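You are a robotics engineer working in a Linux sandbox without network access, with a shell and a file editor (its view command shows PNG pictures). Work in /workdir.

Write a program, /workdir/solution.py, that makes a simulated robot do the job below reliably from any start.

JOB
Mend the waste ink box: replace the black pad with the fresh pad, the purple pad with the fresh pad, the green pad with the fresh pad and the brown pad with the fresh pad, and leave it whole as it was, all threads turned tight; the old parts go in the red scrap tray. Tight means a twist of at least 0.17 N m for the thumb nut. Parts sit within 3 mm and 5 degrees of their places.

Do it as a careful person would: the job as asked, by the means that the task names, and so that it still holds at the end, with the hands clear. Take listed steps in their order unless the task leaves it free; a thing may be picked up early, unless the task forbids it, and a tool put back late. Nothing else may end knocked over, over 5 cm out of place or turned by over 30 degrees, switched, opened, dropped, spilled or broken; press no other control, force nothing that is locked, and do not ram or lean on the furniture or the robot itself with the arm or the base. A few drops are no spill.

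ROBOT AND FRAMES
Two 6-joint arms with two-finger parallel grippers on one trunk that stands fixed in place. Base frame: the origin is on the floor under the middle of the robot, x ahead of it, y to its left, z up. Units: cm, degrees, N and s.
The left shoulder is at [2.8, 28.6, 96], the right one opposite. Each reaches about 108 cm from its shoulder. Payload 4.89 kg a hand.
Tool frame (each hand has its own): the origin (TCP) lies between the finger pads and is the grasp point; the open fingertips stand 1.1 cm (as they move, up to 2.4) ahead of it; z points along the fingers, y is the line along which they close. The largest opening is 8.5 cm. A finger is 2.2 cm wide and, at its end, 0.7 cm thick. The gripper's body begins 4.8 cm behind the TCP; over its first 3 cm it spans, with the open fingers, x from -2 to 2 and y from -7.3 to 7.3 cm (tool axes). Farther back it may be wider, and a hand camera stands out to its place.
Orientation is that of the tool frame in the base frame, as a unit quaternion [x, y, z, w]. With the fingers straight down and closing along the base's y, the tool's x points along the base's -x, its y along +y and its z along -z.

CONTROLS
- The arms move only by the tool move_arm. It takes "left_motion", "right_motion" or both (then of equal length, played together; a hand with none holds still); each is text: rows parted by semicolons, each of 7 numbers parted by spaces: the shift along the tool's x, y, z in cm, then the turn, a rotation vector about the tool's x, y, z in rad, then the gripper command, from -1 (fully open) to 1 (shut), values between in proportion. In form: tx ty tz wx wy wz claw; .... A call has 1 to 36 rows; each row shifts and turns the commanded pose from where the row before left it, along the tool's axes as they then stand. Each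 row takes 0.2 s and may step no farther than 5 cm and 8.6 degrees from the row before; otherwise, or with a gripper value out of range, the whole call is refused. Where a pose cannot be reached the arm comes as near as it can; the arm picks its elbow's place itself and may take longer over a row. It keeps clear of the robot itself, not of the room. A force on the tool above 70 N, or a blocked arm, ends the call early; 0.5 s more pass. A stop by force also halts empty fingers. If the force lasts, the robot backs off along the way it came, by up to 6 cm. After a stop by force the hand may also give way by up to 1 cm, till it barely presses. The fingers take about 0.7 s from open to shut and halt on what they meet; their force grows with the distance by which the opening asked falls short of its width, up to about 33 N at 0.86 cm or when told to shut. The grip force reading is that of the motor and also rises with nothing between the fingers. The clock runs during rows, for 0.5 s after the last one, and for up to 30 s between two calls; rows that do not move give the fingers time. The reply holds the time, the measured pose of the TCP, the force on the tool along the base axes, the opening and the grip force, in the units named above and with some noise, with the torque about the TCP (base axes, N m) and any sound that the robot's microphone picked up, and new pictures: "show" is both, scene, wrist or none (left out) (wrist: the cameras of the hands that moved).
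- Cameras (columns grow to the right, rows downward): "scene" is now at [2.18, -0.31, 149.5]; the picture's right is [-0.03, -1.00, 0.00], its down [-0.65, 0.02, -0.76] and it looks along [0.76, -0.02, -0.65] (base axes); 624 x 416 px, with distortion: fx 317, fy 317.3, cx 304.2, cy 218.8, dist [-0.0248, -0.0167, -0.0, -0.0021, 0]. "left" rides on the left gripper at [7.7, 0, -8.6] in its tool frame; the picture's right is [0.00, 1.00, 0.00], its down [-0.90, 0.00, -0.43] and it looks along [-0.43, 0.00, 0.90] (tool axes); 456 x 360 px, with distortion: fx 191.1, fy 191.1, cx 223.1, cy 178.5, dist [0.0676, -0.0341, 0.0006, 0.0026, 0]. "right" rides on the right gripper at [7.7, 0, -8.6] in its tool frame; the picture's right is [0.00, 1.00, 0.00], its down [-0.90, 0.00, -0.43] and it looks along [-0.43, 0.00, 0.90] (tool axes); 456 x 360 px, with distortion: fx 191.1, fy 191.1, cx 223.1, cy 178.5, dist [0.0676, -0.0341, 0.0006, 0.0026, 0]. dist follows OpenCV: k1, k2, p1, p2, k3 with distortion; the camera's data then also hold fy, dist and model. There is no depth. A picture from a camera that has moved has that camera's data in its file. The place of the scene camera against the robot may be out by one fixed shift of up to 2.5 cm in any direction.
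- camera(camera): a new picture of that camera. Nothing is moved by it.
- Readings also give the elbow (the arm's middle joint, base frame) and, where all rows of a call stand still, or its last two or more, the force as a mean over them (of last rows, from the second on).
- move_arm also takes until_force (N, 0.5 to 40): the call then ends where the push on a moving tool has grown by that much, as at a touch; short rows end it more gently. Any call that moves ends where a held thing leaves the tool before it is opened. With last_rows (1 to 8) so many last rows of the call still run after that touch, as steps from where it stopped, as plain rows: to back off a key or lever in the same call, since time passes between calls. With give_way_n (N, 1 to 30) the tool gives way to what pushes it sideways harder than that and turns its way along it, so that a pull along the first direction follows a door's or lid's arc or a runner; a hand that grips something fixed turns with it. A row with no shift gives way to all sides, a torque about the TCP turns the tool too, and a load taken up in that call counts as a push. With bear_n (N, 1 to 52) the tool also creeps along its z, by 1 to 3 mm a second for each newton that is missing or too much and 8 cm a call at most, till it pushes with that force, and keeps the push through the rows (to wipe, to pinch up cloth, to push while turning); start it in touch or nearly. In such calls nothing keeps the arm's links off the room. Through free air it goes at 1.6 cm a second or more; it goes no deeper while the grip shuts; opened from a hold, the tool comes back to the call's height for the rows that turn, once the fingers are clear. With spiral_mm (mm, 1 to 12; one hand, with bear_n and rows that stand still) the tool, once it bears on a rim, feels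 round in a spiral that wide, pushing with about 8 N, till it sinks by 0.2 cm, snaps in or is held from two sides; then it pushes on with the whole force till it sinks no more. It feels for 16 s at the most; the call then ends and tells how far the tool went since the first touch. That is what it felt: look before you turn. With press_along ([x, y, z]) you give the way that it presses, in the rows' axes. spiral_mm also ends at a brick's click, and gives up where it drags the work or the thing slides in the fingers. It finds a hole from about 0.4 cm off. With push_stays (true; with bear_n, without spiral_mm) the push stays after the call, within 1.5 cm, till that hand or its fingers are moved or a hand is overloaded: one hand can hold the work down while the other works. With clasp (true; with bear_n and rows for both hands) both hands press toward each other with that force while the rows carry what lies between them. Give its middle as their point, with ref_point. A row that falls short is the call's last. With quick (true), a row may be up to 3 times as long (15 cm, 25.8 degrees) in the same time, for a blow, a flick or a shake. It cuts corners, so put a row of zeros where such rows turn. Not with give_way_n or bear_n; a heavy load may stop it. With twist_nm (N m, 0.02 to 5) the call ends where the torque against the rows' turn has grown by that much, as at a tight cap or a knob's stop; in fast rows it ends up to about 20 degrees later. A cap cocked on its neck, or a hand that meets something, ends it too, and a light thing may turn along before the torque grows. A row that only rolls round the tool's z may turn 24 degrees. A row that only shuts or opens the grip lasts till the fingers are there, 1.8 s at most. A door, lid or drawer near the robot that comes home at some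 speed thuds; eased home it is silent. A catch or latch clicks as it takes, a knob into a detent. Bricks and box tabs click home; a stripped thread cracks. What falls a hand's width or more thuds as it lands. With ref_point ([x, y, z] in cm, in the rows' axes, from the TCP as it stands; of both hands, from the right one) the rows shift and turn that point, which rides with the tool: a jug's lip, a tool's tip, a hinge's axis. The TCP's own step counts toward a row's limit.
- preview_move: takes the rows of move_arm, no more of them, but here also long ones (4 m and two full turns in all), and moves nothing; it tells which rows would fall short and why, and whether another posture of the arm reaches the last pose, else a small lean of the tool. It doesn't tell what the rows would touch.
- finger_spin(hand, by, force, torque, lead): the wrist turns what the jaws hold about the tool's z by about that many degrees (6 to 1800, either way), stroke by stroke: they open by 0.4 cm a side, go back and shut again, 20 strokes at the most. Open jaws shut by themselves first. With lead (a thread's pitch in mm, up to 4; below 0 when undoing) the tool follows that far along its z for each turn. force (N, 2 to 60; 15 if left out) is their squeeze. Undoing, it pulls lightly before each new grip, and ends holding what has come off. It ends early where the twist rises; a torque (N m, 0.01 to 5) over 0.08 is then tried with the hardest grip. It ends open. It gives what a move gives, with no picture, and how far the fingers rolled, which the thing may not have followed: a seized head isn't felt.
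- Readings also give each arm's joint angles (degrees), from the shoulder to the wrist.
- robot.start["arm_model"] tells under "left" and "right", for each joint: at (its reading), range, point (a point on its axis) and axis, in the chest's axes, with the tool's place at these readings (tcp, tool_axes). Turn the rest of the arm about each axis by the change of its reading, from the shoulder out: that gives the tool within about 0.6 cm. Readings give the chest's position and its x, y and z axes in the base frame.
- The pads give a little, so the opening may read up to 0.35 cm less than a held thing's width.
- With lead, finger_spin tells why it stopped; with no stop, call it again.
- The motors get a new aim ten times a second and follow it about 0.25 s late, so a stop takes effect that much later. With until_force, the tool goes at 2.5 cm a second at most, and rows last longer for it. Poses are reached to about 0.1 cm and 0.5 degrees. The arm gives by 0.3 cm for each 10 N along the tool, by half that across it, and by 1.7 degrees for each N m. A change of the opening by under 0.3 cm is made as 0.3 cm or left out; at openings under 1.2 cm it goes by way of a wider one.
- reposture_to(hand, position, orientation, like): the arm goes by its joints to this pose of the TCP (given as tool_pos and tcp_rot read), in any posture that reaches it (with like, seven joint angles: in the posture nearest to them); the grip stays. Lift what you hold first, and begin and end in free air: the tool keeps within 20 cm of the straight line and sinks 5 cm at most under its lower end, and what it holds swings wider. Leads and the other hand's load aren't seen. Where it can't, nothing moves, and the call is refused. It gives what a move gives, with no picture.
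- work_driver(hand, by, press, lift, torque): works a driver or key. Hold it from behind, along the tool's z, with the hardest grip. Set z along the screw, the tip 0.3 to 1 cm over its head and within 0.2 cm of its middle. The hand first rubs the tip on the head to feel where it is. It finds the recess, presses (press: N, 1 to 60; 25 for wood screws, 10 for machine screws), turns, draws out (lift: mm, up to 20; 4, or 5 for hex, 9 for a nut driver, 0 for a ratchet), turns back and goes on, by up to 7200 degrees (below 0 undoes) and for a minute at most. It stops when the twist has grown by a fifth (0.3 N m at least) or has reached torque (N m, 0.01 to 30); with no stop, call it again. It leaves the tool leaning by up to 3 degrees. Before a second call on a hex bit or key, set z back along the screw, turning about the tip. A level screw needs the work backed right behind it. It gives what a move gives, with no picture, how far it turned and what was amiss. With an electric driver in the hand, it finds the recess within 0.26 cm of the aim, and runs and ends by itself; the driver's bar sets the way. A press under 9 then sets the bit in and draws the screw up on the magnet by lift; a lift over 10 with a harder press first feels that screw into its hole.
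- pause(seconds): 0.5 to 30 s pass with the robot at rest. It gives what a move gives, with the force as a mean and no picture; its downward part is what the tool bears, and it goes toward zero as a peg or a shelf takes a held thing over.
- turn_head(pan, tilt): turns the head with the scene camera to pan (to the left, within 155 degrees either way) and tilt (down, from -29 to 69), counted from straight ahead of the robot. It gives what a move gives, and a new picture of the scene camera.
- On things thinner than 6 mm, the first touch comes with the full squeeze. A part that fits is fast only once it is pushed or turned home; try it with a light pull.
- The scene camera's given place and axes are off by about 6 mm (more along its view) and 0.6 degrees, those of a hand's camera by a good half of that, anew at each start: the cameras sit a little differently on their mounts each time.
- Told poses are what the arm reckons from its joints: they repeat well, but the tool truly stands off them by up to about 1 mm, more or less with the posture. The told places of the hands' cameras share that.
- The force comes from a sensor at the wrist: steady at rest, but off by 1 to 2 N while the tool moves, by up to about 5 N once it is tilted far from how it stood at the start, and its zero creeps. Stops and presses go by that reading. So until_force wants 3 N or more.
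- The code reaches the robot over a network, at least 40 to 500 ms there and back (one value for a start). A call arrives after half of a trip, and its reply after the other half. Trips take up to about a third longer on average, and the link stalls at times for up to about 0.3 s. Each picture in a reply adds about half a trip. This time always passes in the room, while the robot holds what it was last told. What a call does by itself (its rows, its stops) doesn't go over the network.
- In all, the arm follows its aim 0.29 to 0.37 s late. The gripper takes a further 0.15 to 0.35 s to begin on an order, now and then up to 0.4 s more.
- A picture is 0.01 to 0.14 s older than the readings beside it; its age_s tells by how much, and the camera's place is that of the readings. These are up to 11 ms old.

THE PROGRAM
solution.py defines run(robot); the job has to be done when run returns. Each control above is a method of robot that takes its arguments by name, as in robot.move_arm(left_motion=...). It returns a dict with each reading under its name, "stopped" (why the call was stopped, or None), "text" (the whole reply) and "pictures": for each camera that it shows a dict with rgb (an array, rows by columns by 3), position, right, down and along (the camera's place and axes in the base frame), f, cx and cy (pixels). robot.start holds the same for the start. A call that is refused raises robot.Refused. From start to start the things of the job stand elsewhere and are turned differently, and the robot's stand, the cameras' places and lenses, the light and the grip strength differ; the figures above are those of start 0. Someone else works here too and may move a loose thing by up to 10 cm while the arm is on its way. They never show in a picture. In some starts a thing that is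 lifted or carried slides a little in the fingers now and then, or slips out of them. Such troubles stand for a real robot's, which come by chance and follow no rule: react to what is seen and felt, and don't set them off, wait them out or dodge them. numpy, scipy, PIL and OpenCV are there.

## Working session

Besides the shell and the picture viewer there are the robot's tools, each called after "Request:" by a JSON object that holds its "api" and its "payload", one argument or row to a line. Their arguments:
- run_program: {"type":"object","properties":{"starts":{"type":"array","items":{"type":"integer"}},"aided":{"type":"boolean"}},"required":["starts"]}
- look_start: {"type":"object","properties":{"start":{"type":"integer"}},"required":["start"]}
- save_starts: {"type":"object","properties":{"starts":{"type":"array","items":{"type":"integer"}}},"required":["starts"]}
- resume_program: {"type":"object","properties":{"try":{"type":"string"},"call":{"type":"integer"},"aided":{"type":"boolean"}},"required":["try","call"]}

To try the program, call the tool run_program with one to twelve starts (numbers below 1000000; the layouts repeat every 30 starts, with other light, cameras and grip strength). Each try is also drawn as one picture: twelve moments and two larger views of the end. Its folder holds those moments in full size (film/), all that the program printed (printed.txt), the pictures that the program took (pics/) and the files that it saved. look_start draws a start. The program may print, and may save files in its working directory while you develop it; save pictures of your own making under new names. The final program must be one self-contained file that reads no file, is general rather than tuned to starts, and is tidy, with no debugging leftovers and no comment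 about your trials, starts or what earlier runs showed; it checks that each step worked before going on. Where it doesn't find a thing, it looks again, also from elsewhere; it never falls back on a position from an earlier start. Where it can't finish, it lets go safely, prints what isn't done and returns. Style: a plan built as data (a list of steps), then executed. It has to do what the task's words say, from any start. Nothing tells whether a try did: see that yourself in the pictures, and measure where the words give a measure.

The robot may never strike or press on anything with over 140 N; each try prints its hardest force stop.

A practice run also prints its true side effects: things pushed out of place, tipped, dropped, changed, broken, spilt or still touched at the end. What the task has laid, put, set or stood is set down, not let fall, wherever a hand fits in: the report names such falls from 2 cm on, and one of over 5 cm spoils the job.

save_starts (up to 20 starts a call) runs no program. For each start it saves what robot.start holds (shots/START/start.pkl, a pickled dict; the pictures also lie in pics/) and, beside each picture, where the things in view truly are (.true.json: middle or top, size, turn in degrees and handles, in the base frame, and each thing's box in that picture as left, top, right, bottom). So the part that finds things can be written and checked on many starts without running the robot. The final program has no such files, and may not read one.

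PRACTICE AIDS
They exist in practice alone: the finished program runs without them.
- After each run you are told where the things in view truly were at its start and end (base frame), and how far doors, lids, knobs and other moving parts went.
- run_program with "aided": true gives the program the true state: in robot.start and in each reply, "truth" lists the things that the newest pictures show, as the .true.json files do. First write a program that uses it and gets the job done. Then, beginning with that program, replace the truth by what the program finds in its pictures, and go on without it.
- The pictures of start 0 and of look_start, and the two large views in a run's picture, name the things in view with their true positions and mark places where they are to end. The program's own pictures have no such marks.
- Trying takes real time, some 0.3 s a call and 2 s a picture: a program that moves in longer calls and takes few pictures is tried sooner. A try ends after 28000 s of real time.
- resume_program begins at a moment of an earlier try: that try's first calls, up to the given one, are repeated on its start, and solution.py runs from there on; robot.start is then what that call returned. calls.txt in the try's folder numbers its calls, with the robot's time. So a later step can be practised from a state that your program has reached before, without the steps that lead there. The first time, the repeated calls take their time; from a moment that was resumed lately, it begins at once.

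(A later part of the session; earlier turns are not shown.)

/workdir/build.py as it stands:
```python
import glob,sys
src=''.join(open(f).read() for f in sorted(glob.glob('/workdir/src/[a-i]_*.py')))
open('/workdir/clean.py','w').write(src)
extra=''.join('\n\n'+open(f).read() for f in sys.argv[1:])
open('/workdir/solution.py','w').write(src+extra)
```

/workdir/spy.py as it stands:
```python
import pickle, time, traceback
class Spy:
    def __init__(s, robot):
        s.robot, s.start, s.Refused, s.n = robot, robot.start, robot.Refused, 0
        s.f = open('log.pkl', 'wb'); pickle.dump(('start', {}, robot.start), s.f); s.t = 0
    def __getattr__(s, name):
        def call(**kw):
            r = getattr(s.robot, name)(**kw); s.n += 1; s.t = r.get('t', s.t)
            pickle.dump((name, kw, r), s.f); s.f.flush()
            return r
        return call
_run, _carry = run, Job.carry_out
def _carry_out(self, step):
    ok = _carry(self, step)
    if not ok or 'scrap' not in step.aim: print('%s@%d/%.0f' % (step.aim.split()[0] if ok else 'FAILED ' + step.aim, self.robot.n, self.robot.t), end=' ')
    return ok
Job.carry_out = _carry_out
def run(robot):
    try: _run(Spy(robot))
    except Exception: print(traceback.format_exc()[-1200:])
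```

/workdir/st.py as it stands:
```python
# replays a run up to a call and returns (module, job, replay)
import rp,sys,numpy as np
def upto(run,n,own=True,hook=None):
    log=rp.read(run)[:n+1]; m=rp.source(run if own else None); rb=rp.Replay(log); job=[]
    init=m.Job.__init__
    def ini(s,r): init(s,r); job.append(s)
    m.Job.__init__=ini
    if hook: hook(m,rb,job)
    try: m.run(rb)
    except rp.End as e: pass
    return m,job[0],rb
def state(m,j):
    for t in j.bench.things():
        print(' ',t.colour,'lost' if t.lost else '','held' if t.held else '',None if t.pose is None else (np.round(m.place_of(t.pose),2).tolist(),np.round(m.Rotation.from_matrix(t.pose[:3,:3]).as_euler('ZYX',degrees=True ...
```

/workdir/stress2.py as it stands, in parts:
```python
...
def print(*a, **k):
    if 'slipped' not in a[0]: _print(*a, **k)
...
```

```bash
cd /workdir && cat src/h_job.py
```

```text
# ------------------------------------------------------------------- the job

TOUCH = 3.5                              # N
NUT_GRIP = 2.0                           # height of the TCP over the nut's middle while it is turned
STROKE = 280.0
LEAST_TWIST, AIMED_TWIST = 0.22, 0.29    # N m; both leave a margin over the 0.17 that is asked
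PARKING = {"left": (50.0, 42.0, 105.0), "right": (50.0, -42.0, 105.0)}
HEAD_TURNS = [(0, 42), (-25, 42), (25, 42), (0, 30)]
LOOKOUTS = [(8, 0), (-19, 0), (22, 0), (-4, 50), (16, -50), (-16, -50)]     # along the board, and the hand's yaw
SEARCH_VARIANTS = [(0, 0, 21.5), (4, 25, 15.0), (-4, -25, 15.0)]            # changes to these, and the hand's distance


class Job:
    def __init__(self, robot):
        self.robot = robot
        readings = dict(robot.start)
        self.arms = [Arm(robot, side, readings) for side in PARKING]
        self.bench = Bench(self.arms)
        self.gauged = []
        self.vain_searches = 0
        self.located = self.threaded = self.tight = self.inspected = False

    # Getting about.

    def park(self, arm):
        if arm.parked:
            return
        pose = inverse(arm.frame) @ tool_pose(PARKING[arm.side])
        arm.play(route(arm, pose, self.bench.blocks()) if self.located else line(arm.tool, pose, 4.4))
        if gap(arm.tool, pose) > 3.0:
            raise Trouble(f"the {arm.side} arm didn't get clear")
        arm.parked = True

    def go(self, arm, goal):
        """Brings the tool to the goal, or over it if it lies low, with the other arm out of the way."""
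        for other in self.arms:
            if other is not arm:
                self.park(other)
        arm.parked = False
        path = route(arm, goal, self.bench.blocks())
        if arm.play(path) or gap(arm.tool, path[-1]) > 0.8:
            arm.send(np.zeros((4, 6)))
            raise Trouble(f"the {arm.side} hand was held up on its way")

    def lower(self, arm, end, slow=0.0, beyond=0.0):
        """Lowers the tool to a pose, the last part slowly, till it touches. Returns how far above the pose it is."""
        height = arm.tool[2, 3] - end[2, 3]
        brake = min(slow, height)
        arm.glide(withdrawn(end, height))
        arm.play(withdrawn(end, np.concatenate([stages(height, brake, 0.5), stages(brake, -beyond, 0.17)])), until_force=TOUCH)
        return arm.tool[2, 3] - end[2, 3]

    def rise(self, arm):
        """Straight up, till the hand and its load are above the things on the board."""
        low = carry(arm.tool, arm.skin())[:, 2].min()
        cover = self.bench.cover.pose
        height = CARRY_HEIGHT if arm.load else max(TRAVEL_HEIGHT, cover[2, 3] + COVER.height(cover) / 2 + 1.0)
        if low < height - 0.3:
            arm.play((raised if arm.load else withdrawn)(arm.tool, stages(0.0, height - low, 0.8)))

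    def look(self, arm):
        view = arm.look()
        view.balance(board_points(1.5), self.bench.cover.blocks())
        return view

    def viewpoint(self, arm, target, distance, yaw, leans):
        """A tool pose that points at the target, leaning no more than the arm needs; None if there is none."""
        way = target - carry(inverse(arm.frame), arm.shoulder[None])[0]
        heading = np.degrees(np.arctan2(way[1], way[0]))
        poses = tool_pose(target, heading, leans) @ turn(2, heading - yaw) @ shift(z=-distance)
        fit = np.isfinite(arm.strain(poses, least=1.5)) & (room(carry(poses, hand_skin(WIDEST)), self.bench.blocks()) > 1.0)
        return poses[fit.argmax()] if fit.any() else None

    def look_at(self, target, distance, yaw=0.0, arms=None):
        """A picture of the target, by the hand that is at work if it can take it."""
        for steepest, arm in itertools.product((25.0, 41.0), arms or sorted(self.gauged, key=lambda arm: arm.parked)):
            pose = self.viewpoint(arm, np.array(target, float), distance, yaw, np.arange(8.0 * (distance > 15), steepest, 4.0))
            if pose is not None:
                self.go(arm, pose)
                arm.opening = WIDEST
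                return self.look(arm)
        raise Trouble("no hand can look there")

    def search(self, needed=()):
        """Looks over the board till it has found the needed things, and those lost lately: first where they last were.

        After a search in vain, the next one is made from other places."""
        wanted = [thing for thing in self.bench.things() if thing.sought or (thing.lost and thing in needed)]
        stations = [([thing], thing.pose[1, 3], 0, 14.0) for thing in wanted if thing.pose is not None and thing.kind is not TRAY]
        aside, turned, height = SEARCH_VARIANTS[self.vain_searches % len(SEARCH_VARIANTS)]
        views = []
        for things, along, yaw, distance in stations + [(wanted, *lookout, height) for lookout in LOOKOUTS]:
            if any(thing.lost or thing.sought for thing in things):
                views.append(self.look_at((-2.0, np.clip(along + aside, -24, 24), 0.0), distance, yaw + turned))
                review(self.bench, views[-1])
        self.vain_searches += any(thing.lost or thing.sought for thing in wanted)
        for thing in wanted:
            doubtful, thing.sought = thing.lost or thing.sought, False
            if thing.kind in (COVER, NUT) and (doubtful or thing.leans() or thing.misses):
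                self.examine(thing, likeliest_spot(self.bench, views, thing) if doubtful else place_of(thing.pose))

    def examine(self, thing, spot):
        """Looks closely, from three sides, at how the cover or the nut lies if it is aslant or hard to make out."""
        if spot is not None:
            views = [self.look_at(spot, 9.0, yaw) for yaw in (-60.0, 0.0, 60.0)]
            merit, pose = free_sighting(self.bench, views, thing, spot)
            better = thing.misses or merit > thing.merit
            if merit > FOUND and (thing.lost or thing.leans() or (better and strayed(thing, pose))):
                thing.find(pose, merit)
                thing.sought = False

    # Picking up and putting down.

    def bring(self, things, goal):
        """Takes one of the things to the goal; by way of the board, or making room first, if one move won't do."""
        for _ in range(8):
            self.search([self.bench.tray] + (things if all(thing.lost for thing in things) else []))
            present = [thing for thing in things if not thing.lost]
            if not present or self.bench.tray.lost:
                raise Trouble(f"the {self.bench.tray.name if present else things[0].name} is nowhere to be seen")
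            move = self.bench.next_move(present, goal)
            if self.pick(move):
                self.put(move)
                if move.thing in things and move.goal == goal:
                    return
        raise Trouble(f"the {things[0].name} can't be brought to its place")

    def pick(self, move):
        """Grips the thing and lifts it. Tells False, with nothing touched, if things are no longer where they were."""
        arm, thing, planned = move.arm, move.thing, move.thing.pose
        self.go(arm, thing.pose @ inverse(move.hold))
        arm.opening = move.opening
        if review(self.bench, self.look(arm), thing) or thing.lost or angle_between(thing.pose, planned) > 20:
            return False
        if self.lower(arm, thing.pose @ inverse(move.hold)) > 0.3:
            self.back_off(arm, thing, f"the fingers met something over the {thing.name}")
        # The cover is so long that the fingers would shut on it just as well if it had been shifted meanwhile.
        if thing.kind is COVER:
            merit, _ = judge(self.look(arm), COVER, thing.colour, thing.pose, IN_PLACE, self.bench.blocks(thing))
            if merit < STILL_THERE:
                self.back_off(arm, thing, f"the {thing.name} is no longer where it was")
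        offset = place_of(inverse(arm.tool) @ thing.pose) - place_of(move.hold)
        arm.grip(move.width * thing.kind.pinch)
        if not arm.grips() or arm.reading("width") > move.width + 0.3:
            arm.grip(move.opening)
            self.back_off(arm, thing, f"the fingers didn't shut on the {thing.name} as they should")
        arm.take(thing, shift(*offset * (1, 0, 1)) @ move.hold)
        self.rise(arm)
        return True

    def back_off(self, arm, thing, reason):
        thing.misses += (arm.tool,)
        self.rise(arm)
        thing.lose()
        raise Trouble(reason)

    def put(self, move):
        """Carries the load to the move's place, or another of its goal if things have changed; sets it down and looks at it."""
        arm, thing, tries = move.arm, move.thing, 0
        for _ in range(5):
            self.go(arm, move.place @ inverse(arm.hold))
            view = self.look(arm)
            if not any([regauge(self.bench, view, arm), review(self.bench, view)]):
                if self.set_down(move):
                    review(self.bench, self.look(arm), thing)
                    return
                tries += 1
            move = self.bench.best_move(thing, move.goal)
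            if move is None or tries == 2:
                break
        raise Trouble(f"the {thing.name} can't be set down in its place")

    def set_down(self, move):
        """Lowers the load, feeling for the way into a tight place, and lets go if it gets down. Tells whether it did."""
        arm, thing, tight = move.arm, move.thing, move.goal(move.thing).tight
        end = move.place @ inverse(arm.hold)
        left, before = self.lower(arm, end, slow=2.8 if tight else 1.2, beyond=0.5), np.inf
        while tight and 0.4 < left < min(before - 0.15, 3.6):
            arm.send(np.zeros((2, 6)), bear_n=6, spiral_mm=4, press_along=[round(-float(value), 4) for value in arm.tool[2, :3]])
            left, before = arm.tool[2, 3] - end[2, 3], left
        if left < (thing.kind.slack if tight else 1.8):
            arm.let_go()
            thing.pose = move.place
            arm.grip(move.opening)
        elif not tight:
            self.bench.snags.append(Block(move.place, thing.kind.size))
        self.rise(arm)
        return not arm.load

    def free_hands(self):
        """Sets down on the board whatever a hand still holds."""
        for arm in self.arms:
            if arm.load:
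                here = arm.tool
                move = self.bench.best_move(arm.load, lambda it: self.bench.stopover(it, [it.lie()], here))
                if move is None:
                    raise Trouble(f"there is no room to set the {arm.load.name} down")
                self.put(move)

    def unload_in_place(self):
        """Lowers whatever a hand still holds onto what is under it, and opens the fingers of both hands."""
        for arm in self.arms:
            if arm.load:
                lowest = carry(arm.tool, arm.skin())[:, 2].min()
                self.lower(arm, raised(arm.tool, -lowest), slow=lowest)
                arm.let_go()
            arm.grip(arm.reading("width") + FINGER_ROOM)

    # The thumb nut on its stud.

    def feel_nut(self, arm, doubt):
        """Touches the top of the nut with the fingertips; returns how far it lies above its seat."""
        opening = 1.2
        end = tool_pose((0, 0, STUD_TOP + fingertip(opening)))
        self.go(arm, raised(end, doubt + 0.5))
        arm.grip(opening)
        left = self.lower(arm, end, slow=doubt, beyond=min(doubt, 1.2))
        self.rise(arm)
        if left < 0.2 - min(doubt, 1.2):
            raise Trouble("the top of the nut can't be felt")
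        return left

    def grip_nut(self, arm, rise, yaw, opening):
        """Opens the fingers round the nut on its stud, swings the hand to the yaw, and grips."""
        pose = tool_pose(place_of(NUT_SEAT) + UP * (rise + NUT_GRIP), yaw)
        if gap(arm.tool, pose) > 1.0:
            self.go(arm, pose)
            arm.grip(NUT.size[0] + FINGER_ROOM)
            if self.lower(arm, pose) > 0.3:
                self.back_off(arm, self.bench.nut, "the fingers don't go down round the nut")
        else:
            arm.grip(NUT.size[0] + 1.1)
            arm.swing(yaw - yaw_of(arm.tool))
            arm.glide(pose)
        arm.grip(opening)
        if not arm.grips() or arm.reading("width") < NUT.size[0] - 0.6:
            arm.grip(NUT.size[0] + FINGER_ROOM)
            self.back_off(arm, self.bench.nut, "the nut isn't between the fingers")

    def leave_nut(self, arm):
        arm.grip(NUT.size[0] + FINGER_ROOM)
        self.rise(arm)

    def stroke_middle(self, arm):
        """The yaw at which the wrist is in the middle of its range, over the stud."""
        return arm.posture(tool_pose((0, 0, 8)))[1]

    def nut_on_stud(self):
        nut = self.bench.nut
        x, y, rise = place_of(nut.pose) - place_of(NUT_SEAT)
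        return not nut.lost and np.hypot(x, y) < 0.4 and rise < THREAD_START + 0.35 and nut.pose[2, 2] > 0.9

    def nut_is_fast(self, arm):
        """Pulls lightly at the gripped nut."""
        return bool(arm.glide(raised(arm.tool, 0.6), 0.1, until_force=5.0))

    def tighten(self, arm):
        """Turns the seated nut on in small steps, with the hardest grip. Returns the greatest twist felt."""
        self.grip_nut(arm, 0.0, self.stroke_middle(arm) + 60.0, 0.0)
        twists = []
        while len(twists) < 40 and (not twists or twists[-1] < AIMED_TWIST):
            arm.swing(-3.0)
            twists.append(arm.reading("torque")[2])
        self.leave_nut(arm)
        return max(twists) - arm.reading("torque")[2]

    # The steps. Each has a check that tells whether it is done.

    def find_box(self):
        """Finds the box roughly with the head's camera, then better from a hand."""
        for arm in self.arms:
            self.park(arm)
        floor = np.stack(grid(np.arange(-8, 6, 0.35), np.arange(-7, 7, 0.35), [RIM_HEIGHT]), -1)
        for head in [None, *HEAD_TURNS]:
            reply = self.robot.turn_head(pan=head[0], tilt=head[1]) if head else self.robot.camera(camera="scene")
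            for frame in box_guesses(View(reply["pictures"]["scene"], Mount())):
                for arm in self.arms:
                    arm.frame = frame
                self.arms.sort(key=lambda arm: -arm.posture(tool_pose((0, 0, 10)))[0])
                view = self.look_at((-2.0, 0.0, 0.0), 21.5, arms=self.arms[:1])
                poses = resting_poses(view, COVER, "blue", floor, COVER.rests, np.arange(-30.0, 31.0, 3.0))
                for merit, pose in sightings(view, COVER, "blue", poses, (0.5, 0.5, 0.7, 0, 0, 6))[:1]:
                    if merit > FOUND:
                        for arm in self.arms:
                            arm.frame = frame @ raised(pose, COVER_SEAT[2, 3] - pose[2, 3]) @ inverse(COVER_SEAT)
                        self.located = True
                        return
                self.park(self.arms[0])

    def box_found(self):
        return self.located

    def gauge(self, rank):
        """Measures the box's frame for one hand, and that hand's camera, from several sides; the first also feels its height."""
        if not self.located:
            self.find_box()
        arm = self.arms[rank]
        arm.frame, arm.fix = self.arms[0].frame, np.eye(4)
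        views = [self.look_at((-2.0, 0.0, 0.0), 21.5, arms=[arm])]
        views += [self.look_at((0.0, 0.0, RIM_HEIGHT), 9.0, yaw, [arm]) for yaw in (-80.0, 0.0, 80.0)]
        met = calibrate(views, arm, height_known=rank > 0)
        if rank == 0 and met > FOUND:
            arm.frame = arm.frame @ shift(z=self.feel_nut(arm, 1.5))
            met = calibrate(views, arm, height_known=True)
        if met < FOUND:
            self.located = rank > 0
            raise Trouble("the box doesn't look as it should")
        self.gauged.append(arm)

    def is_gauged(self, rank):
        return self.arms[rank] in self.gauged

    def find_all(self):
        self.search(self.bench.things())

    def all_found(self):
        return not any(thing.lost for thing in self.bench.things())

    def take_nut_off(self):
        arm, nut = self.arms[0], self.bench.nut
        if not self.nut_on_stud():
            self.bring([nut], self.bench.aside)
            return
        for count in range(14):
            rise = min(count * PITCH * STROKE / 360, THREAD_START)
            self.grip_nut(arm, rise, self.stroke_middle(arm) - STROKE / 2, 1.6 if count == 0 else 1.95)
            arm.swing(STROKE)
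            if not self.nut_is_fast(arm):
                break
        else:
            self.leave_nut(arm)
            raise Trouble("the nut doesn't come off")
        arm.grip(NUT.size[0] * NUT.pinch)
        arm.take(nut, inverse(tool_pose(UP * NUT_GRIP)))
        arm.glide(raised(arm.tool, 1.0), 0.5)
        move = self.bench.best_move(nut, self.bench.aside)
        if move is None:
            raise Trouble("there is no room for the nut")
        self.put(move)

    def nut_off(self):
        return self.bench.on_board(self.bench.nut)

    def take_cover_off(self):
        self.bring([self.bench.cover], self.bench.aside)

    def cover_off(self):
        return self.bench.on_board(self.bench.cover) and not self.bench.cover.leans()

    def tell_pads_apart(self):
        """Finds the bay of each old pad by its colour."""
        for yaw, distance in ((0.0, 10.0), (40.0, 13.0), (-40.0, 13.0)):
            view = self.look_at((0.0, 0.0, RIM_HEIGHT), distance, yaw)
            blocks = self.bench.blocks() + [Block(bay, PAD.size) for bay in BAYS]
            match = np.array([view.colour_match(PAD.fine, colour, BAYS, blocks) for colour in OLD_COLOURS])
            order = max(itertools.permutations(range(len(BAYS))), key=lambda bays: match[range(len(bays)), bays].sum())
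            if np.sort(match[range(len(order)), order])[1] > 0.3:
                for colour, bay in zip(OLD_COLOURS, order):
                    self.bench.bays[colour] = BAYS[bay]
                    self.bench.old[colour] = Thing(f"{colour} pad", PAD, colour, BAYS[bay], lost=False, stuck=True)
                return

    def pads_told_apart(self):
        return bool(self.bench.old)

    def scrap_pad(self, colour):
        self.bring([self.bench.old[colour]], self.bench.scrap)

    def pad_scrapped(self, colour):
        return self.bench.in_tray(self.bench.old[colour])

    def fit_pad(self, colour):
        spare = [pad for pad in self.bench.fresh if not any(pad.sits(bay) for bay in BAYS)]
        astray = [pad for pad in spare if not pad.lost and not self.bench.on_board(pad)]
        self.bring(astray or spare, self.bench.seat(self.bench.bays[colour]))

    def pad_fitted(self, colour):
        return any(pad.sits(self.bench.bays[colour]) for pad in self.bench.fresh)

    def put_cover_on(self):
        self.bring([self.bench.cover], self.bench.stud)

    def cover_on(self):
        return self.bench.cover.sits(COVER_SEAT)

    def screw_nut_on(self):
        arm, nut = self.arms[0], self.bench.nut
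        for _ in range(3):
            if not self.nut_on_stud():
                self.threaded = False
                self.bring([nut], self.bench.stud)
        if self.nut_on_stud():
            rise = self.feel_nut(arm, 1.6)
            # Upside down, the nut slides past the start of the thread without being turned.
            nut.stuck = not self.threaded and rise < THREAD_START / 2
            nut.pose = NUT_SEAT @ OVERTURNED if nut.stuck else raised(NUT_SEAT, rise)
        if not self.nut_on_stud():
            raise Trouble("the nut doesn't sit right on its stud")
        self.threaded = True
        for count in range(16):
            rise = max(nut.pose[2, 3] - NUT_SEAT[2, 3] - count * PITCH * STROKE / 360, 0.0)
            self.grip_nut(arm, rise, self.stroke_middle(arm) + STROKE / 2, 1.95)
            arm.glide(raised(arm.tool, -0.1))
            if arm.swing(-STROKE, 14.0, twist_nm=0.08):
                break
        else:
            self.leave_nut(arm)
            raise Trouble("the nut doesn't run down its thread")
        twist = self.tighten(arm)
        nut.pose = raised(NUT_SEAT, self.feel_nut(arm, 0.8))
        self.tight = twist > LEAST_TWIST and gap(nut.pose, NUT_SEAT) < 0.2

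    def nut_tight(self):
        return self.tight

    def inspect_tray(self):
        """Looks at the tray once more, and puts back any old pad that is no longer in it."""
        review(self.bench, self.look_at((-2.0, self.bench.tray.pose[1, 3], 0.0), 14.0))
        self.search()
        for colour in OLD_COLOURS:
            if not self.pad_scrapped(colour):
                self.scrap_pad(colour)
        self.inspected = True

    def tray_inspected(self):
        return self.inspected and all(self.pad_scrapped(colour) for colour in OLD_COLOURS)

    def clear_hands(self):
        for arm in self.arms:
            self.park(arm)

    def hands_clear(self):
        return all(arm.parked and not arm.load for arm in self.arms)

    # Working through the plan.

    def carry_out(self, step):
        """Works at a step till its check holds, first putting right what a mishap has left. Tells whether it holds."""
        for attempt in range(ATTEMPTS + 1):
            try:
                self.free_hands()
                self.search()
                if step.check(self, *step.about):
                    return True
                if attempt < ATTEMPTS:
                    step.action(self, *step.about)
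            except (Trouble, self.robot.Refused) as trouble:
                print(f"While trying to {step.aim}: {trouble}")
        return False

    def give_up(self):
        """Leaves the hands empty and out of the way, as far as that can be done."""
        for action in (self.free_hands, self.unload_in_place, self.clear_hands):
            try:
                action()
            except (Trouble, self.robot.Refused) as trouble:
                print(f"While giving up: {trouble}")
```

```bash
cd /workdir && cat src/f_arm.py src/i_plan.py src/a_geom.py
```

```text
# ------------------------------------------------------------------ the arms

class Trouble(Exception):
    """Something didn't work out; the step may be tried again."""


class Arm(Mount):
    """One arm with its hand and camera. Poses are in the box's frame."""

    def __init__(self, robot, side, readings):
        super().__init__()
        self.robot, self.side, self.readings = robot, side, readings
        self.opening = WIDEST
        self.load = self.hold = None     # the thing in the hand, and its pose in the tool's frame
        self.parked = False
        model = readings["arm_model"][side]
        point, axis = np.array(model["point"]), np.array(model["axis"])
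        bones = point[[3, 4]] - point[[1, 3]]
        self.shoulder = point[0] + readings["chest position"]
        self.span = np.linalg.norm(np.cross(bones, axis[1]), axis=1).sum()
        self.sidestep = (point[5] - point[0]) @ axis[1]
        self.wrist_length = abs((point[6] - point[5]) @ axis[5])
        self.hand_length = abs((model["tcp"] - point[5]) @ axis[6])

    def reading(self, name):
        return self.readings[f"{self.side}_{name}"]

    @property
    def tool(self):
        told = shift(*self.reading("tool_pos"))
        told[:3, :3] = Rotation.from_quat(self.reading("tcp_rot")).as_matrix()
        return inverse(self.frame) @ told

    def posture(self, tools):
        """For tool poses: the stretch to spare, the last joint's angle, and the centres of the two wrist joints."""
        shoulder = carry(inverse(self.frame), self.shoulder[None])[0]
        outer = place_of(tools) - self.hand_length * tools[..., :3, 2]
        way = outer - shoulder
        pan = np.arctan2(way[..., 1], way[..., 0]) - np.arcsin(np.clip(self.sidestep / np.hypot(way[..., 0], way[..., 1]), -1, 1))
        across = np.stack([-np.sin(pan), np.cos(pan), np.zeros_like(pan)], -1)
        link = np.cross(tools[..., :3, 2], across)
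        link /= np.linalg.norm(link, axis=-1, keepdims=True) + 1e-9
        inner = outer - self.wrist_length * link
        spare = self.span - np.linalg.norm(inner - self.sidestep * across - shoulder, axis=-1)
        roll = np.degrees(np.arctan2((link * tools[..., :3, 1]).sum(-1), -(link * tools[..., :3, 0]).sum(-1)))
        return spare, roll, np.stack([outer, inner])

    def strain(self, tools, least=0.6):
        """About 0 where the poses are easy to reach, more where they are hard, infinite where they can't be had."""
        spare, roll, wrists = self.posture(tools)
        clear = np.min([block.distance(wrists) for block in BACKDROP], (0, 1)) > 6.5
        can = clear & (spare > least) & (np.abs(roll) < 152) & (np.abs(yaw_of(tools)) < 172)
        return np.where(can, ramp(spare, 3.0, 0.5) + 0.5 * (roll / 150) ** 2, np.inf)

    def skin(self):
        points = hand_skin(round(max(self.opening, self.reading("width")), 1))
        return np.vstack([points, carry(self.hold, self.load.kind.skin)]) if self.load else points

    def send(self, steps, **how):
        """Plays rows of shifts and turns. Returns the reply."""
        claw = 1 - 2 * self.opening / WIDEST
        rows = ";".join(" ".join(f"{value:.5f}" for value in (*step, claw)) for step in steps)
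        reply = self.robot.move_arm(**{f"{self.side}_motion": rows}, **how)
        self.readings.update(reply)
        if self.load and not self.grips():
            thing = self.load
            self.let_go()
            thing.lose()
            raise Trouble(f"the {thing.name} slipped out of the fingers")
        return reply

    def play(self, poses, **how):
        """Leads the tool through the poses. Returns why it was stopped, if it was."""
        for first in range(0, len(poses), 36):
            chain = np.concatenate([[self.tool], poses[first:first + 36]])
            steps = inverse(chain[:-1]) @ chain[1:]
            rows = np.hstack([place_of(steps), Rotation.from_matrix(steps[:, :3, :3]).as_rotvec()])
            stopped = self.send(rows, **how)["stopped"]
            if stopped:
                return stopped
        return None

    def glide(self, end, stride=1.2, **how):
        return self.play(line(self.tool, end, stride), **how)

    def swing(self, degrees, stride=23.9, **how):
        """Turns the hand about its own axis, to the left as seen from above. Returns why it was stopped, if it was."""
        count = max(1, int(np.ceil(abs(degrees) / stride)))
        return self.send([(0, 0, 0, 0, 0, -np.radians(degrees) / count)] * count, **how)["stopped"]

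    def grip(self, opening):
        self.opening = min(opening, WIDEST)
        self.send(np.zeros((1, 6)))

    def grips(self):
        """Whether something holds the fingers apart: a hard thing by its width, a soft one by its push."""
        return self.reading("width") > self.opening + 0.25 or (self.opening > 0.5 and self.reading("grasp_force") > 2.0)

    def take(self, thing, hold):
        self.load, self.hold = thing, hold
        thing.held, thing.stuck, thing.sought, thing.misses = True, False, False, ()

    def let_go(self):
        """Notes that the load is no longer held, and where it was last."""
        self.load.pose, self.load.held = self.tool @ self.hold, False
        self.load = self.hold = None

    def look(self):
        picture = self.send(np.zeros((1, 6)), show="wrist")["pictures"][self.side]
        return View(picture, self, self.tool, self.reading("width"))


# ------------------------------------------------------------------ the plan

OLD_COLOURS = ["black", "purple", "green", "brown"]
ATTEMPTS = 6

Step = namedtuple("Step", "aim action check about", defaults=((),))

PLAN = [
    Step("find the box", Job.find_box, Job.box_found),
    Step("measure the box from the nearer hand", Job.gauge, Job.is_gauged, (0,)),
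    Step("measure the box from the other hand", Job.gauge, Job.is_gauged, (1,)),
    Step("find the tray and the fresh pads", Job.find_all, Job.all_found),
    Step("take the thumb nut off", Job.take_nut_off, Job.nut_off),
    Step("take the cover off", Job.take_cover_off, Job.cover_off),
    Step("tell the old pads apart", Job.tell_pads_apart, Job.pads_told_apart),
    *[step for colour in OLD_COLOURS for step in (
        Step(f"put the {colour} pad in the scrap tray", Job.scrap_pad, Job.pad_scrapped, (colour,)),
        Step(f"fit a fresh pad in place of the {colour} one", Job.fit_pad, Job.pad_fitted, (colour,)))],
    Step("put the cover on", Job.put_cover_on, Job.cover_on),
    Step("screw the thumb nut on tight", Job.screw_nut_on, Job.nut_tight),
    Step("see that the old pads lie in the tray", Job.inspect_tray, Job.tray_inspected),
    Step("take the hands clear", Job.clear_hands, Job.hands_clear),
]


def run(robot):
    job = Job(robot)
    for index, step in enumerate(PLAN):
        if not job.carry_out(step):
            job.give_up()
            print("Not done: " + "; ".join(step.aim for step in PLAN[index:-1]) + ".")
            return
    print("The box is mended.")
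"""Mends the waste ink box: nut and cover off, four pads exchanged, cover and nut on again."""

import itertools
from collections import namedtuple
from dataclasses import dataclass
from functools import lru_cache

import cv2
import numpy as np
from scipy.optimize import least_squares
from scipy.spatial.transform import Rotation

# ------------------------------------------------------------------ geometry
# Poses are 4 x 4 matrices (or stacks of them); lengths in cm, angles in degrees.

UP = np.array([0.0, 0.0, 1.0])
FINGERS_DOWN = np.diag([-1.0, 1.0, -1.0, 1.0])


def shift(x=0.0, y=0.0, z=0.0):
    x, y, z = np.broadcast_arrays(x, y, z)
    pose = np.tile(np.eye(4), x.shape + (1, 1))
    pose[..., :3, 3] = np.stack([x, y, z], -1)
    return pose


def turn(axis, degrees):
    """A turn about axis 0, 1 or 2."""
    angle = np.radians(np.asarray(degrees, float))
    pose = np.tile(np.eye(4), angle.shape + (1, 1))
    i, j = (axis + 1) % 3, (axis + 2) % 3
    pose[..., i, i] = pose[..., j, j] = np.cos(angle)
    pose[..., j, i] = np.sin(angle)
    pose[..., i, j] = -np.sin(angle)
    return pose


def nudge(six):
    """The pose given by a shift and a rotation vector in radians."""
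    pose = shift(*six[:3])
    pose[:3, :3] = cv2.Rodrigues(np.array(six[3:], float))[0]
    return pose


def inverse(pose):
    back = np.array(pose, float)
    back[..., :3, :3] = np.swapaxes(pose[..., :3, :3], -1, -2)
    back[..., :3, 3] = -np.einsum("...ij,...j->...i", back[..., :3, :3], pose[..., :3, 3])
    return back


def carry(pose, points):
    """Points (n x 3) of the pose's frame, in the frame that the pose is given in."""
    return points @ np.swapaxes(pose[..., :3, :3], -1, -2) + pose[..., None, :3, 3]


def place_of(pose):
    return pose[..., :3, 3]


def raised(pose, height):
    return shift(z=height) @ pose


def withdrawn(tool, height):
    """The tool raised by a height, at first in the plane of its fingers, so that they slide along what lies between them."""
    way = UP - tool[2, 1] * tool[:3, 1]
    x, y = np.multiply.outer(way[:2] / way[2], np.minimum(height, 2.5))
    return shift(x, y, height) @ tool


def stages(start, end, stride):
    """Evenly spaced values after start, up to end."""
    return np.linspace(start, end, max(1, int(np.ceil(abs(end - start) / stride))) + 1)[1:]


def gap(a, b):
    return np.linalg.norm(place_of(a) - place_of(b), axis=-1)


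def angle_between(a, b):
    trace = np.einsum("...ij,...ij->...", a[..., :3, :3], b[..., :3, :3])
    return np.degrees(np.arccos(np.clip((trace - 1) / 2, -1, 1)))


def tool_pose(point, yaw=0.0, tilt=0.0):
    """Fingers down at a point, turned by yaw, then leant away from the camera's side by tilt."""
    return shift(*np.moveaxis(np.asarray(point, float), -1, 0)) @ turn(2, yaw) @ turn(1, -np.asarray(tilt)) @ FINGERS_DOWN


def yaw_of(tool):
    """The tool's turn about the vertical, whatever its lean."""
    m = tool @ FINGERS_DOWN
    return np.degrees(np.arctan2(m[..., 1, 0] - m[..., 0, 1], m[..., 0, 0] + m[..., 1, 1]))


def blend(start, end, shares):
    """Tool poses on the way from start to end; the yaw never wraps round behind the wrist."""
    shares = np.asarray(shares, float)[:, None]
    yaws = np.array([yaw_of(start), yaw_of(end)])
    leans = Rotation.from_matrix((np.stack([start, end]) @ FINGERS_DOWN @ turn(2, -yaws))[:, :3, :3]).as_rotvec()
    poses = shift(*(place_of(start) * (1 - shares) + place_of(end) * shares).T)
    poses[:, :3, :3] = Rotation.from_rotvec(leans[0] * (1 - shares) + leans[1] * shares).as_matrix()
    return poses @ turn(2, yaws[0] + (yaws[1] - yaws[0]) * shares[:, 0]) @ FINGERS_DOWN


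def line(start, end, stride, degrees=8.0):
    """Evenly spaced tool poses after start, up to end."""
    swing = max(abs(yaw_of(end) - yaw_of(start)), angle_between(start, end))
    count = max(1, int(np.ceil(max(gap(start, end) / stride, swing / degrees))))
    while True:
        poses = blend(start, end, np.arange(count + 1) / count)
        if angle_between(poses[:-1], poses[1:]).max() <= degrees + 0.01:
            return poses[1:]
        count += 1


def ramp(value, low, high):
    return np.clip((value - low) / (high - low), 0.0, 1.0)


def batches(poses, size=1000):
    """The poses in portions small enough to work on at once."""
    return np.array_split(poses, len(poses) // size + 1)


def grid(*axes):
    """All combinations of the values, one flat array for each axis."""
    return [a.ravel() for a in np.meshgrid(*axes, indexing="ij")]
```

```bash
cd /workdir && python3 build.py spy.py && cat tr.py | head -40
```

```text
# trace of a run: beliefs against the truth. usage: tr.py RUN lo hi
import rp,sys,pickle,numpy as np
from st import *
NAMES={'white':'fresh pad','blue':'box cover','yellow':'thumb nut','red':'scrap tray'}
def trace(run,lo=0,hi=9999,own=True):
    out=[]; ds=[]
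    def hook(m,rb,job):
        def true(t,P):
            c=[x for x in rb.last.get('truth',[]) if x['name']==NAMES.get(t.colour,t.colour+' pad')]
            if not c: return None
            return min(c,key=lambda x:np.linalg.norm(np.array(x['centre'])-P[:3,3]))
        def say(*a):
            if lo<=rb.n<=hi: out.append('%d '%rb.n+' '.join(map(str,a)))
        send=m.Arm.send; last=[None]
        def snd(arm,steps,**how):
            load,hold=arm.load,arm.hold
            try: return send(arm,steps,**how)
            finally:
                if load and rb.n<len(rb.log):
                    P=arm.frame@arm.tool@hold; x=true(load,P); r=rb.last
                    if x:
                        d=np.array(x['centre'])-P[:3,3]
                        if last[0] is None or last[0][0] is not load: last[0]=(load,np.zeros(3),0)
                        tl=round(float(np.degrees(np.arccos(np.abs(P[2,:3]).max().clip(0,1)))))
                        if np.linalg.norm(d-last[0][1])>0.35 or abs(x['tilt']-tl-last[0][2])>4:
                            say('load',load.colour,'off',np.round(d,1).tolist(),'tilt',x['tilt'],'/',tl,'w',arm.reading('width'),'gf',arm.reading('grasp_force'),'z %.1f'%(arm.tool@hold)[2,3]); last[0]=(load,d,x['tilt']-tl)
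                    if r['stopped'] and 'until_force' not in how and 'bear_n' not in how: say('STOP',r['stopped'][:110])
                    if 'bear_n' in how: say('spiral',(r['stopped'] or '')[:120])
        m.Arm.send=snd
        rev=m.review
        def rv(bench,view,target=None):
            was={t:(t.lost,t.pose) for t in bench.things()}
            r=rev(bench,view,target); s=[]
            for t,(l,p) in was.items():
                if t.lost!=l or (p is not None and (m.gap(p,t.pose)>0.6 or m.angle_between(p,t.pose)>8)) or (t is target and r):
                    P=view.mount.frame@t.pose; x=true(t,P)
                    s.append('%s%s %s %s err %s'%('*'*(t is target),t.colour,'LOST' if t.lost else 'found' if l else 'moved',np.round(m.place_of(t.pose),1).tolist(),x and '%.1f t%s'%(np.linalg.norm(np.array(x['centre'])-P[:3,3]),x['tilt'])))
                elif t is target:
                    P=view.mount.frame@t.pose; x=true(t,P)
                    if x and np.linalg.norm(np.array(x['centre'])-P[:3,3])>0.4: s.append('*%s UNSEEN err %s t%s'%(t.colour,np.round(np.array(x['centre'])-P[:3,3],1).tolist(),x['tilt']))
```

Request:
{"api": "run_program", "payload": {
  "starts": [101],
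  "aided": true
}}

```text
start 101: the program ran to its end; ended at 810 s after 335 calls; force stops 0; side effects: none; picture: runs/028_start101/film.png
truly, at the start (base frame, cm): fresh pad middle [70.4, -5.8, 76.5], turned -61.0 degrees; fresh pad middle [77.3, 20.9, 76.5], turned 16.0 degrees; fresh pad middle [68.5, 20.5, 76.5], turned -151.0 degrees; fresh pad middle [86.4, 23.2, 76.5], turned -87.0 degrees; box cover middle [81.7, -3.0, 78.2], turned -90.0 degrees; thumb nut middle [81.7, -3.0, 80.0], turned -90.0 degrees; red scrap tray top [78.2, -24.0, 75.0], turned -90.0 degrees; scrap tray middle [78.2, -24.0, 76.0], turned -90.0 degrees; grey job board middle [78.2, -3.0, 74.7], turned -90.0 degrees; waste ink box middle [81.7, -3.0, 77.6], turned -90.0 degrees
truly, at the end (base frame, cm): fresh pad middle [81.8, 2.2, 76.9], turned 90.0 degrees; fresh pad middle [81.7, -5.2, 76.9], turned 89.0 degrees; fresh pad middle [81.8, -0.9, 76.9], turned -90.0 degrees; fresh pad middle [81.6, -8.3, 76.9], turned -90.0 degrees; box cover middle [81.7, -3.0, 78.2], turned -90.0 degrees; thumb nut middle [81.7, -3.0, 80.0], turned -164.0 degrees; black pad middle [75.3, -20.1, 76.9], turned -90.0 degrees; purple pad middle [80.3, -22.8, 76.9], turned 180.0 degrees; green pad middle [84.3, -22.7, 76.9], turned 179.0 degrees; brown pad middle [76.7, -27.6, 76.9], turned -90.0 degrees; red scrap tray top [78.2, -24.0, 75.0], turned -90.0 degrees; scrap tray middle [78.2, -24.0, 76.0], turned -90.0 degrees
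truly, parts that move: start key slides from 0 (shut) to 1 (open) mm: -0 at the start, -0 to -0 on the way, -0 at the end; feed key slides from 0 (shut) to 1 (open) mm: -0 at the start, -0 to -0 on the way, -0 at the end; stop key slides from 0 (shut) to 1 (open) mm: -0 at the start, -0 to -0 on the way, -0 at the end; control panel turns from 0 (shut) to 72 (open) degrees: 57 at the start, 57 to 57 on the way, 57 at the end; output tray slides from 0 (shut) to 160 (open) mm: 160 at the start, 160 to 160 on the way, 160 at the end; scan key slides from 0 (shut) to 1 (open) mm: -0 at the start, -0 to -0 on the way, -0 at the end
find@5/11 measure@18/41 measure@27/64 find@31/93 take@90/232 take@104/266 tell@106/271 While trying to fit a fresh pad in place of the black one: the fingers didn't shut on the fresh pad as they should
fit@141/359 fit@167/419 fit@193/479 fit@234/580 put@248/611 screw@332/800 see@334/806 take@335/810 The box is mended.
```

```bash
cd /workdir && cat > tmp/nf.py <<'E'
import pickle,sys,glob,numpy as np
def load(p):
    f=open(p,'rb'); out=[]
    while True:
        try: out.append(pickle.load(f))
        except EOFError: return out
if __name__=='__main__':
    L=load(sys.argv[1]+'/log.pkl'); lo,hi=int(sys.argv[2]),int(sys.argv[3])
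    for n,(name,kw,r) in enumerate(L):
        if lo<=n<=hi and name=='move_arm':
            side='left' if 'left_motion' in kw else 'right'
            rows=kw[side+'_motion'].split(';')
            tr={x['name']:x for x in r.get('truth',[])}
            print(n,'%.1f'%r['t'],side[0],len(rows),{k:v for k,v in kw.items() if 'motion' not in k},'z',r[side+'_tool_pos'][2],'F',r[side+'_wrist_force'],'Tz',r[side+'_torque'][2],'w',r[side+'_width'],'gf',r[side+'_grasp_force'],(r['stopped'] or '')[:70],[ (k[:5],tr[k]['centre'][2]) for k in ('thumb nut','box cover') if k in tr])
E
python3 tmp/nf.py runs/028_start101 32 90; cat src/b_shapes.py | head -70
```

```text
32 98.0 l 16 {} z 105.08 F [-0.7, -0.4, 0.5] Tz 0.01 w 8.52 gf 0.0  [('thumb', 80.0), ('box c', 78.2)]
33 102.8 r 17 {} z 84.45 F [0.5, -0.3, -0.1] Tz -0.01 w 1.24 gf 0.1  [('thumb', 80.0), ('box c', 78.2)]
34 104.7 r 1 {} z 84.44 F [0.5, -0.3, 0.0] Tz 0.0 w 3.84 gf 0.2  [('thumb', 80.0), ('box c', 78.2)]
35 106.8 r 1 {} z 84.43 F [0.1, 0.1, -0.6] Tz -0.01 w 3.84 gf 0.1  [('thumb', 80.0), ('box c', 78.2)]
36 109.0 r 6 {'until_force': 3.5} z 81.91 F [0.3, 0.0, 0.1] Tz 0.01 w 3.84 gf 0.2  [('thumb', 80.0), ('box c', 78.2)]
37 111.5 r 1 {} z 81.93 F [0.3, -0.1, -0.1] Tz 0.0 w 2.44 gf 44.4  [('thumb', 80.0), ('box c', 78.2)]
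38 114.8 r 12 {} z 81.98 F [2.1, -2.7, 1.3] Tz -0.01 w 2.44 gf 44.1  [('thumb', 80.1), ('box c', 78.2)]
39 116.8 r 6 {'until_force': 5.0} z 81.99 F [0.0, -1.0, -1.3] Tz 0.02 w 2.44 gf 43.8 stopped in row 5 (right hand): the force on the tool changed by as muc [('thumb', 80.1), ('box c', 78.2)]
40 118.4 r 1 {} z 81.99 F [0.4, -0.6, 0.0] Tz -0.01 w 3.52 gf 0.0  [('thumb', 80.1), ('box c', 78.2)]
41 121.9 r 12 {} z 82.01 F [0.2, 0.0, -0.2] Tz 0.01 w 3.52 gf 0.0  [('thumb', 80.1), ('box c', 78.2)]
42 123.3 r 1 {} z 82.02 F [-0.1, -1.1, 0.1] Tz 0.01 w 3.52 gf 0.0  [('thumb', 80.1), ('box c', 78.2)]
43 124.9 r 1 {} z 82.01 F [0.0, -0.8, -0.2] Tz 0.0 w 2.36 gf 25.2  [('thumb', 80.1), ('box c', 78.2)]
44 128.3 r 12 {} z 82.09 F [0.3, -0.2, 0.4] Tz -0.02 w 2.36 gf 25.6  [('thumb', 80.1), ('box c', 78.2)]
45 130.4 r 6 {'until_force': 5.0} z 82.08 F [-0.6, 0.1, -0.3] Tz 0.0 w 2.36 gf 25.6 stopped in row 5 (right hand): the force on the tool changed by as muc [('thumb', 80.1), ('box c', 78.2)]
46 132.0 r 1 {} z 82.08 F [-0.6, -0.3, -0.1] Tz 0.01 w 3.48 gf 0.1  [('thumb', 80.1), ('box c', 78.2)]
47 135.4 r 12 {} z 82.08 F [0.5, -0.2, 0.0] Tz -0.01 w 3.48 gf 0.0  [('thumb', 80.1), ('box c', 78.2)]
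48 136.7 r 1 {} z 82.09 F [0.5, 0.0, -0.3] Tz 0.0 w 3.48 gf 0.0  [('thumb', 80.1), ('box c', 78.2)]
49 138.8 r 1 {} z 82.17 F [-2.7, 0.2, 0.2] Tz 0.0 w 2.4 gf 28.1  [('thumb', 80.1), ('box c', 78.2)]
50 142.2 r 12 {} z 82.26 F [-3.2, -1.2, 2.3] Tz -0.03 w 2.36 gf 27.5  [('thumb', 80.2), ('box c', 78.3)]
51 144.2 r 6 {'until_force': 5.0} z 82.23 F [-1.4, -1.1, -2.7] Tz 0.02 w 2.36 gf 27.3 stopped in row 6 (right hand): the force on the tool changed by as muc [('thumb', 80.2), ('box c', 78.2)]
52 145.8 r 1 {} z 82.23 F [0.5, -0.2, -0.7] Tz 0.0 w 3.48 gf 0.0  [('thumb', 80.2), ('box c', 78.2)]
53 149.3 r 12 {} z 82.25 F [-0.3, -0.6, 0.1] Tz 0.01 w 3.48 gf 0.0  [('thumb', 80.2), ('box c', 78.2)]
54 150.6 r 1 {} z 82.25 F [-0.6, -0.4, 0.0] Tz 0.01 w 3.48 gf 0.0  [('thumb', 80.2), ('box c', 78.2)]
55 152.5 r 1 {} z 82.18 F [-0.6, -0.2, 0.3] Tz 0.02 w 2.44 gf 28.5  [('thumb', 80.2), ('box c', 78.2)]
56 155.9 r 12 {} z 82.26 F [-0.1, -0.2, 0.4] Tz -0.02 w 2.44 gf 27.9  [('thumb', 80.3), ('box c', 78.2)]
57 157.8 r 6 {'until_force': 5.0} z 82.25 F [-0.2, -1.0, -0.2] Tz -0.01 w 2.44 gf 28.8 stopped in row 5 (right hand): the force on the tool changed by as muc [('thumb', 80.3), ('box c', 78.2)]
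58 159.5 r 1 {} z 82.25 F [0.1, -0.7, -0.2] Tz 0.0 w 3.52 gf 0.0  [('thumb', 80.3), ('box c', 78.2)]
59 163.0 r 12 {} z 82.25 F [0.4, 0.2, 0.3] Tz 0.0 w 3.52 gf 0.1  [('thumb', 80.3), ('box c', 78.2)]
60 164.2 r 1 {} z 82.26 F [-0.5, 0.0, -0.5] Tz -0.01 w 3.52 gf 0.0  [('thumb', 80.3), ('box c', 78.2)]
61 165.8 r 1 {} z 82.26 F [-0.3, 0.3, -0.2] Tz -0.01 w 2.4 gf 25.3  [('thumb', 80.3), ('box c', 78.2)]
62 169.2 r 12 {} z 82.31 F [-0.5, -3.0, -0.2] Tz -0.02 w 2.4 gf 26.1  [('thumb', 80.4), ('box c', 78.2)]
63 171.1 r 6 {'until_force': 5.0} z 82.3 F [-0.7, -0.8, -0.1] Tz 0.0 w 2.4 gf 25.7 stopped in row 5 (right hand): the force on the tool changed by as muc [('thumb', 80.4), ('box c', 78.2)]
64 172.8 r 1 {} z 82.31 F [-0.2, -0.5, -0.1] Tz 0.0 w 3.52 gf 0.2  [('thumb', 80.4), ('box c', 78.2)]
65 176.2 r 12 {} z 82.35 F [0.1, -0.6, -0.2] Tz 0.0 w 3.52 gf 0.0  [('thumb', 80.4), ('box c', 78.2)]
66 177.5 r 1 {} z 82.35 F [-0.3, -0.7, -0.4] Tz 0.0 w 3.52 gf 0.0  [('thumb', 80.4), ('box c', 78.2)]
67 179.1 r 1 {} z 82.36 F [-0.2, -0.9, 0.1] Tz 0.01 w 2.36 gf 26.0  [('thumb', 80.4), ('box c', 78.2)]
68 182.5 r 12 {} z 82.42 F [1.7, -2.0, 0.9] Tz -0.01 w 2.36 gf 25.7  [('thumb', 80.5), ('box c', 78.2)]
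69 184.5 r 6 {'until_force': 5.0} z 82.42 F [0.8, -1.5, -1.2] Tz 0.04 w 2.36 gf 25.9 stopped in row 6 (right hand): the force on the tool changed by as muc [('thumb', 80.5), ('box c', 78.2)]
70 186.1 r 1 {} z 82.41 F [0.6, -0.1, 0.1] Tz 0.02 w 3.48 gf 0.0  [('thumb', 80.5), ('box c', 78.2)]
71 189.6 r 12 {} z 82.44 F [0.6, 0.1, 0.0] Tz 0.0 w 3.48 gf 0.0  [('thumb', 80.5), ('box c', 78.2)]
72 190.8 r 1 {} z 82.45 F [0.6, 0.0, -0.1] Tz 0.0 w 3.48 gf 0.1  [('thumb', 80.5), ('box c', 78.2)]
73 192.6 r 1 {} z 82.46 F [-2.7, -0.5, 0.6] Tz -0.02 w 2.44 gf 29.1  [('thumb', 80.5), ('box c', 78.3)]
74 196.1 r 12 {} z 82.54 F [-2.7, 0.0, 2.8] Tz -0.02 w 2.44 gf 28.5  [('thumb', 80.5), ('box c', 78.2)]
75 198.1 r 6 {'until_force': 5.0} z 82.54 F [0.9, 0.0, 0.0] Tz 0.04 w 2.44 gf 28.9 stopped in row 6 (right hand): the force on the tool changed by as muc [('thumb', 80.5), ('box c', 78.2)]
76 199.7 r 1 {} z 82.54 F [0.3, 0.0, 0.3] Tz 0.01 w 3.52 gf 0.0  [('thumb', 80.5), ('box c', 78.2)]
77 203.1 r 12 {} z 82.54 F [0.3, 0.0, -0.2] Tz 0.01 w 3.52 gf 0.1  [('thumb', 80.5), ('box c', 78.2)]
78 204.3 r 1 {} z 82.56 F [0.6, 0.3, -0.6] Tz 0.01 w 3.52 gf 0.0  [('thumb', 80.5), ('box c', 78.2)]
79 205.9 r 1 {} z 82.55 F [0.2, 0.5, -0.4] Tz 0.0 w 2.44 gf 25.2  [('thumb', 80.5), ('box c', 78.2)]
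80 209.3 r 12 {} z 82.6 F [0.3, -0.1, 2.5] Tz -0.02 w 2.44 gf 25.5  [('thumb', 80.6), ('box c', 78.2)]
81 211.7 r 6 {'until_force': 5.0} z 83.11 F [0.1, -0.5, -0.9] Tz 0.01 w 2.44 gf 25.8  [('thumb', 81.1), ('box c', 78.2)]
82 213.5 r 1 {} z 83.1 F [-0.1, -0.3, -0.9] Tz 0.0 w 2.44 gf 35.0  [('thumb', 81.1), ('box c', 78.2)]
83 214.9 r 2 {} z 84.07 F [0.0, 0.3, -0.5] Tz 0.0 w 2.44 gf 34.5  [('thumb', 82.1), ('box c', 78.2)]
84 218.6 r 12 {} z 84.78 F [-0.4, -0.1, -0.1] Tz 0.02 w 2.44 gf 35.0  [('thumb', 82.8), ('box c', 78.2)]
85 219.8 r 1 {'show': 'wrist'} z 84.79 F [-0.1, 0.1, -0.1] Tz 0.01 w 2.44 gf 35.1  [('thumb', 82.8), ('box c', 78.2)]
86 221.6 r 1 {} z 84.8 F [0.2, 0.8, -0.5] Tz 0.0 w 2.44 gf 35.4  [('thumb', 82.8), ('box c', 78.2)]
87 226.8 r 23 {'until_force': 3.5} z 77.31 F [-0.3, -0.4, 0.7] Tz 0.01 w 2.44 gf 34.7 stopped in row 22 (right hand): the force on the tool changed by as mu [('thumb', 75.3), ('box c', 78.2)]
88 228.4 r 1 {} z 77.31 F [-0.2, -0.4, 0.4] Tz 0.02 w 3.8 gf 0.1  [('thumb', 75.3), ('box c', 78.2)]
89 231.2 r 9 {} z 84.4 F [0.5, -0.2, -0.1] Tz -0.01 w 3.8 gf 0.0  [('thumb', 75.3), ('box c', 78.2)]
90 232.4 r 1 {'show': 'wrist'} z 84.38 F [0.2, 0.1, -0.4] Tz -0.01 w 3.8 gf 0.0  [('thumb', 75.3), ('box c', 78.2)]
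# -------------------------------------------------------------------- shapes

class Block:
    """A solid block that is in the way of sight, and of hands, which keep a margin from it."""

    def __init__(self, pose, size, margin=0.15):
        self.back, self.half, self.margin = inverse(pose), np.asarray(size, float) / 2, margin
        extent = np.abs(pose[:3, :3]) @ self.half
        self.low, self.high = place_of(pose) - extent, place_of(pose) + extent

    def distance(self, points):
        over = np.abs(points @ self.back[:3, :3].T + self.back[:3, 3]) - self.half
        return np.linalg.norm(np.maximum(over, 0), axis=-1) + np.minimum(over.max(-1), 0)

    def hides(self, eye, points):
        """Whether the block lies between the eye and each point."""
        start = self.back[:3, :3] @ eye + self.back[:3, 3]
        way = (points - eye) @ self.back[:3, :3].T + 1e-9
        near, far = (-self.half - start) / way, (self.half - start) / way
        enter, leave = np.minimum(near, far).max(-1), np.maximum(near, far).min(-1)
        return (enter < leave) & (enter > 0) & (enter < 1 - 0.15 / np.linalg.norm(way, axis=-1))


def room(points, blocks, enough=3.0):
    """For each set of points (sets x points x 3), the least room beyond the blocks' margins."""
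    least = np.full(len(points), enough)
    low, high = points.min(0) - enough, points.max(0) + enough
    for block in blocks:
        near = ((low < block.high) & (high > block.low)).all(1)
        if near.any():
            least = np.minimum(least, block.distance(points[:, near]).min(1) - block.margin)
    return least


def skin(low, high, spacing):
    """Points on the surface of a block given by two opposite corners."""
    axes = [np.linspace(a, b, max(2, int(np.ceil(abs(b - a) / spacing)) + 1)) for a, b in zip(low, high)]
    points = np.stack(grid(*axes), -1)
    return points[(np.isclose(points, low) | np.isclose(points, high)).any(1)]


class Shape:
    """What a thing looks like: points on its edges, with the faces that meet there, and on its faces."""

    def __init__(self, size, edges, faces):
        self.size = np.array(size, float)
        self.points, self.along, self.side_a, self.side_b = (np.array(part, float) for part in zip(*edges))
        self.spots, self.normals = (np.array(part, float) for part in zip(*faces))

    def edges(self):
        return self.points, self.along, self.side_a, self.side_b


def ring(radius, height, count, rim):
    """Edge points of a circle on an end face: its rim, or a hole in it."""
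    face = UP * np.sign(height)
    for angle in np.arange(count) * 2 * np.pi / count:
        out = np.array([np.cos(angle), np.sin(angle), 0.0])
        yield out * radius + UP * height, np.cross(UP, out), face, out if rim else face


def cuboid(size, spacing, corner=0.3, hole=None):
    half, axes, edges, faces = np.array(size) / 2, np.eye(3), [], []
    for i, j, k in ((0, 1, 2), (1, 2, 0), (2, 0, 1)):
        reach = half[i] - min(corner, half[i] / 3)
        for a, b, t in itertools.product((-1, 1), (-1, 1), np.linspace(-reach, reach, max(2, round(size[i] / spacing)))):
            edges.append((axes[i] * t + (a * axes[j] + b * axes[k]) * half, axes[i], a * axes[j], b * axes[k]))
        for a, u, v in itertools.product((-1, 1), (-0.7, -0.25, 0.25, 0.7), (-0.7, 0.0, 0.7)):
            faces.append(((a * axes[k] + u * axes[i] + v * axes[j]) * half, a * axes[k]))
    if hole:
```

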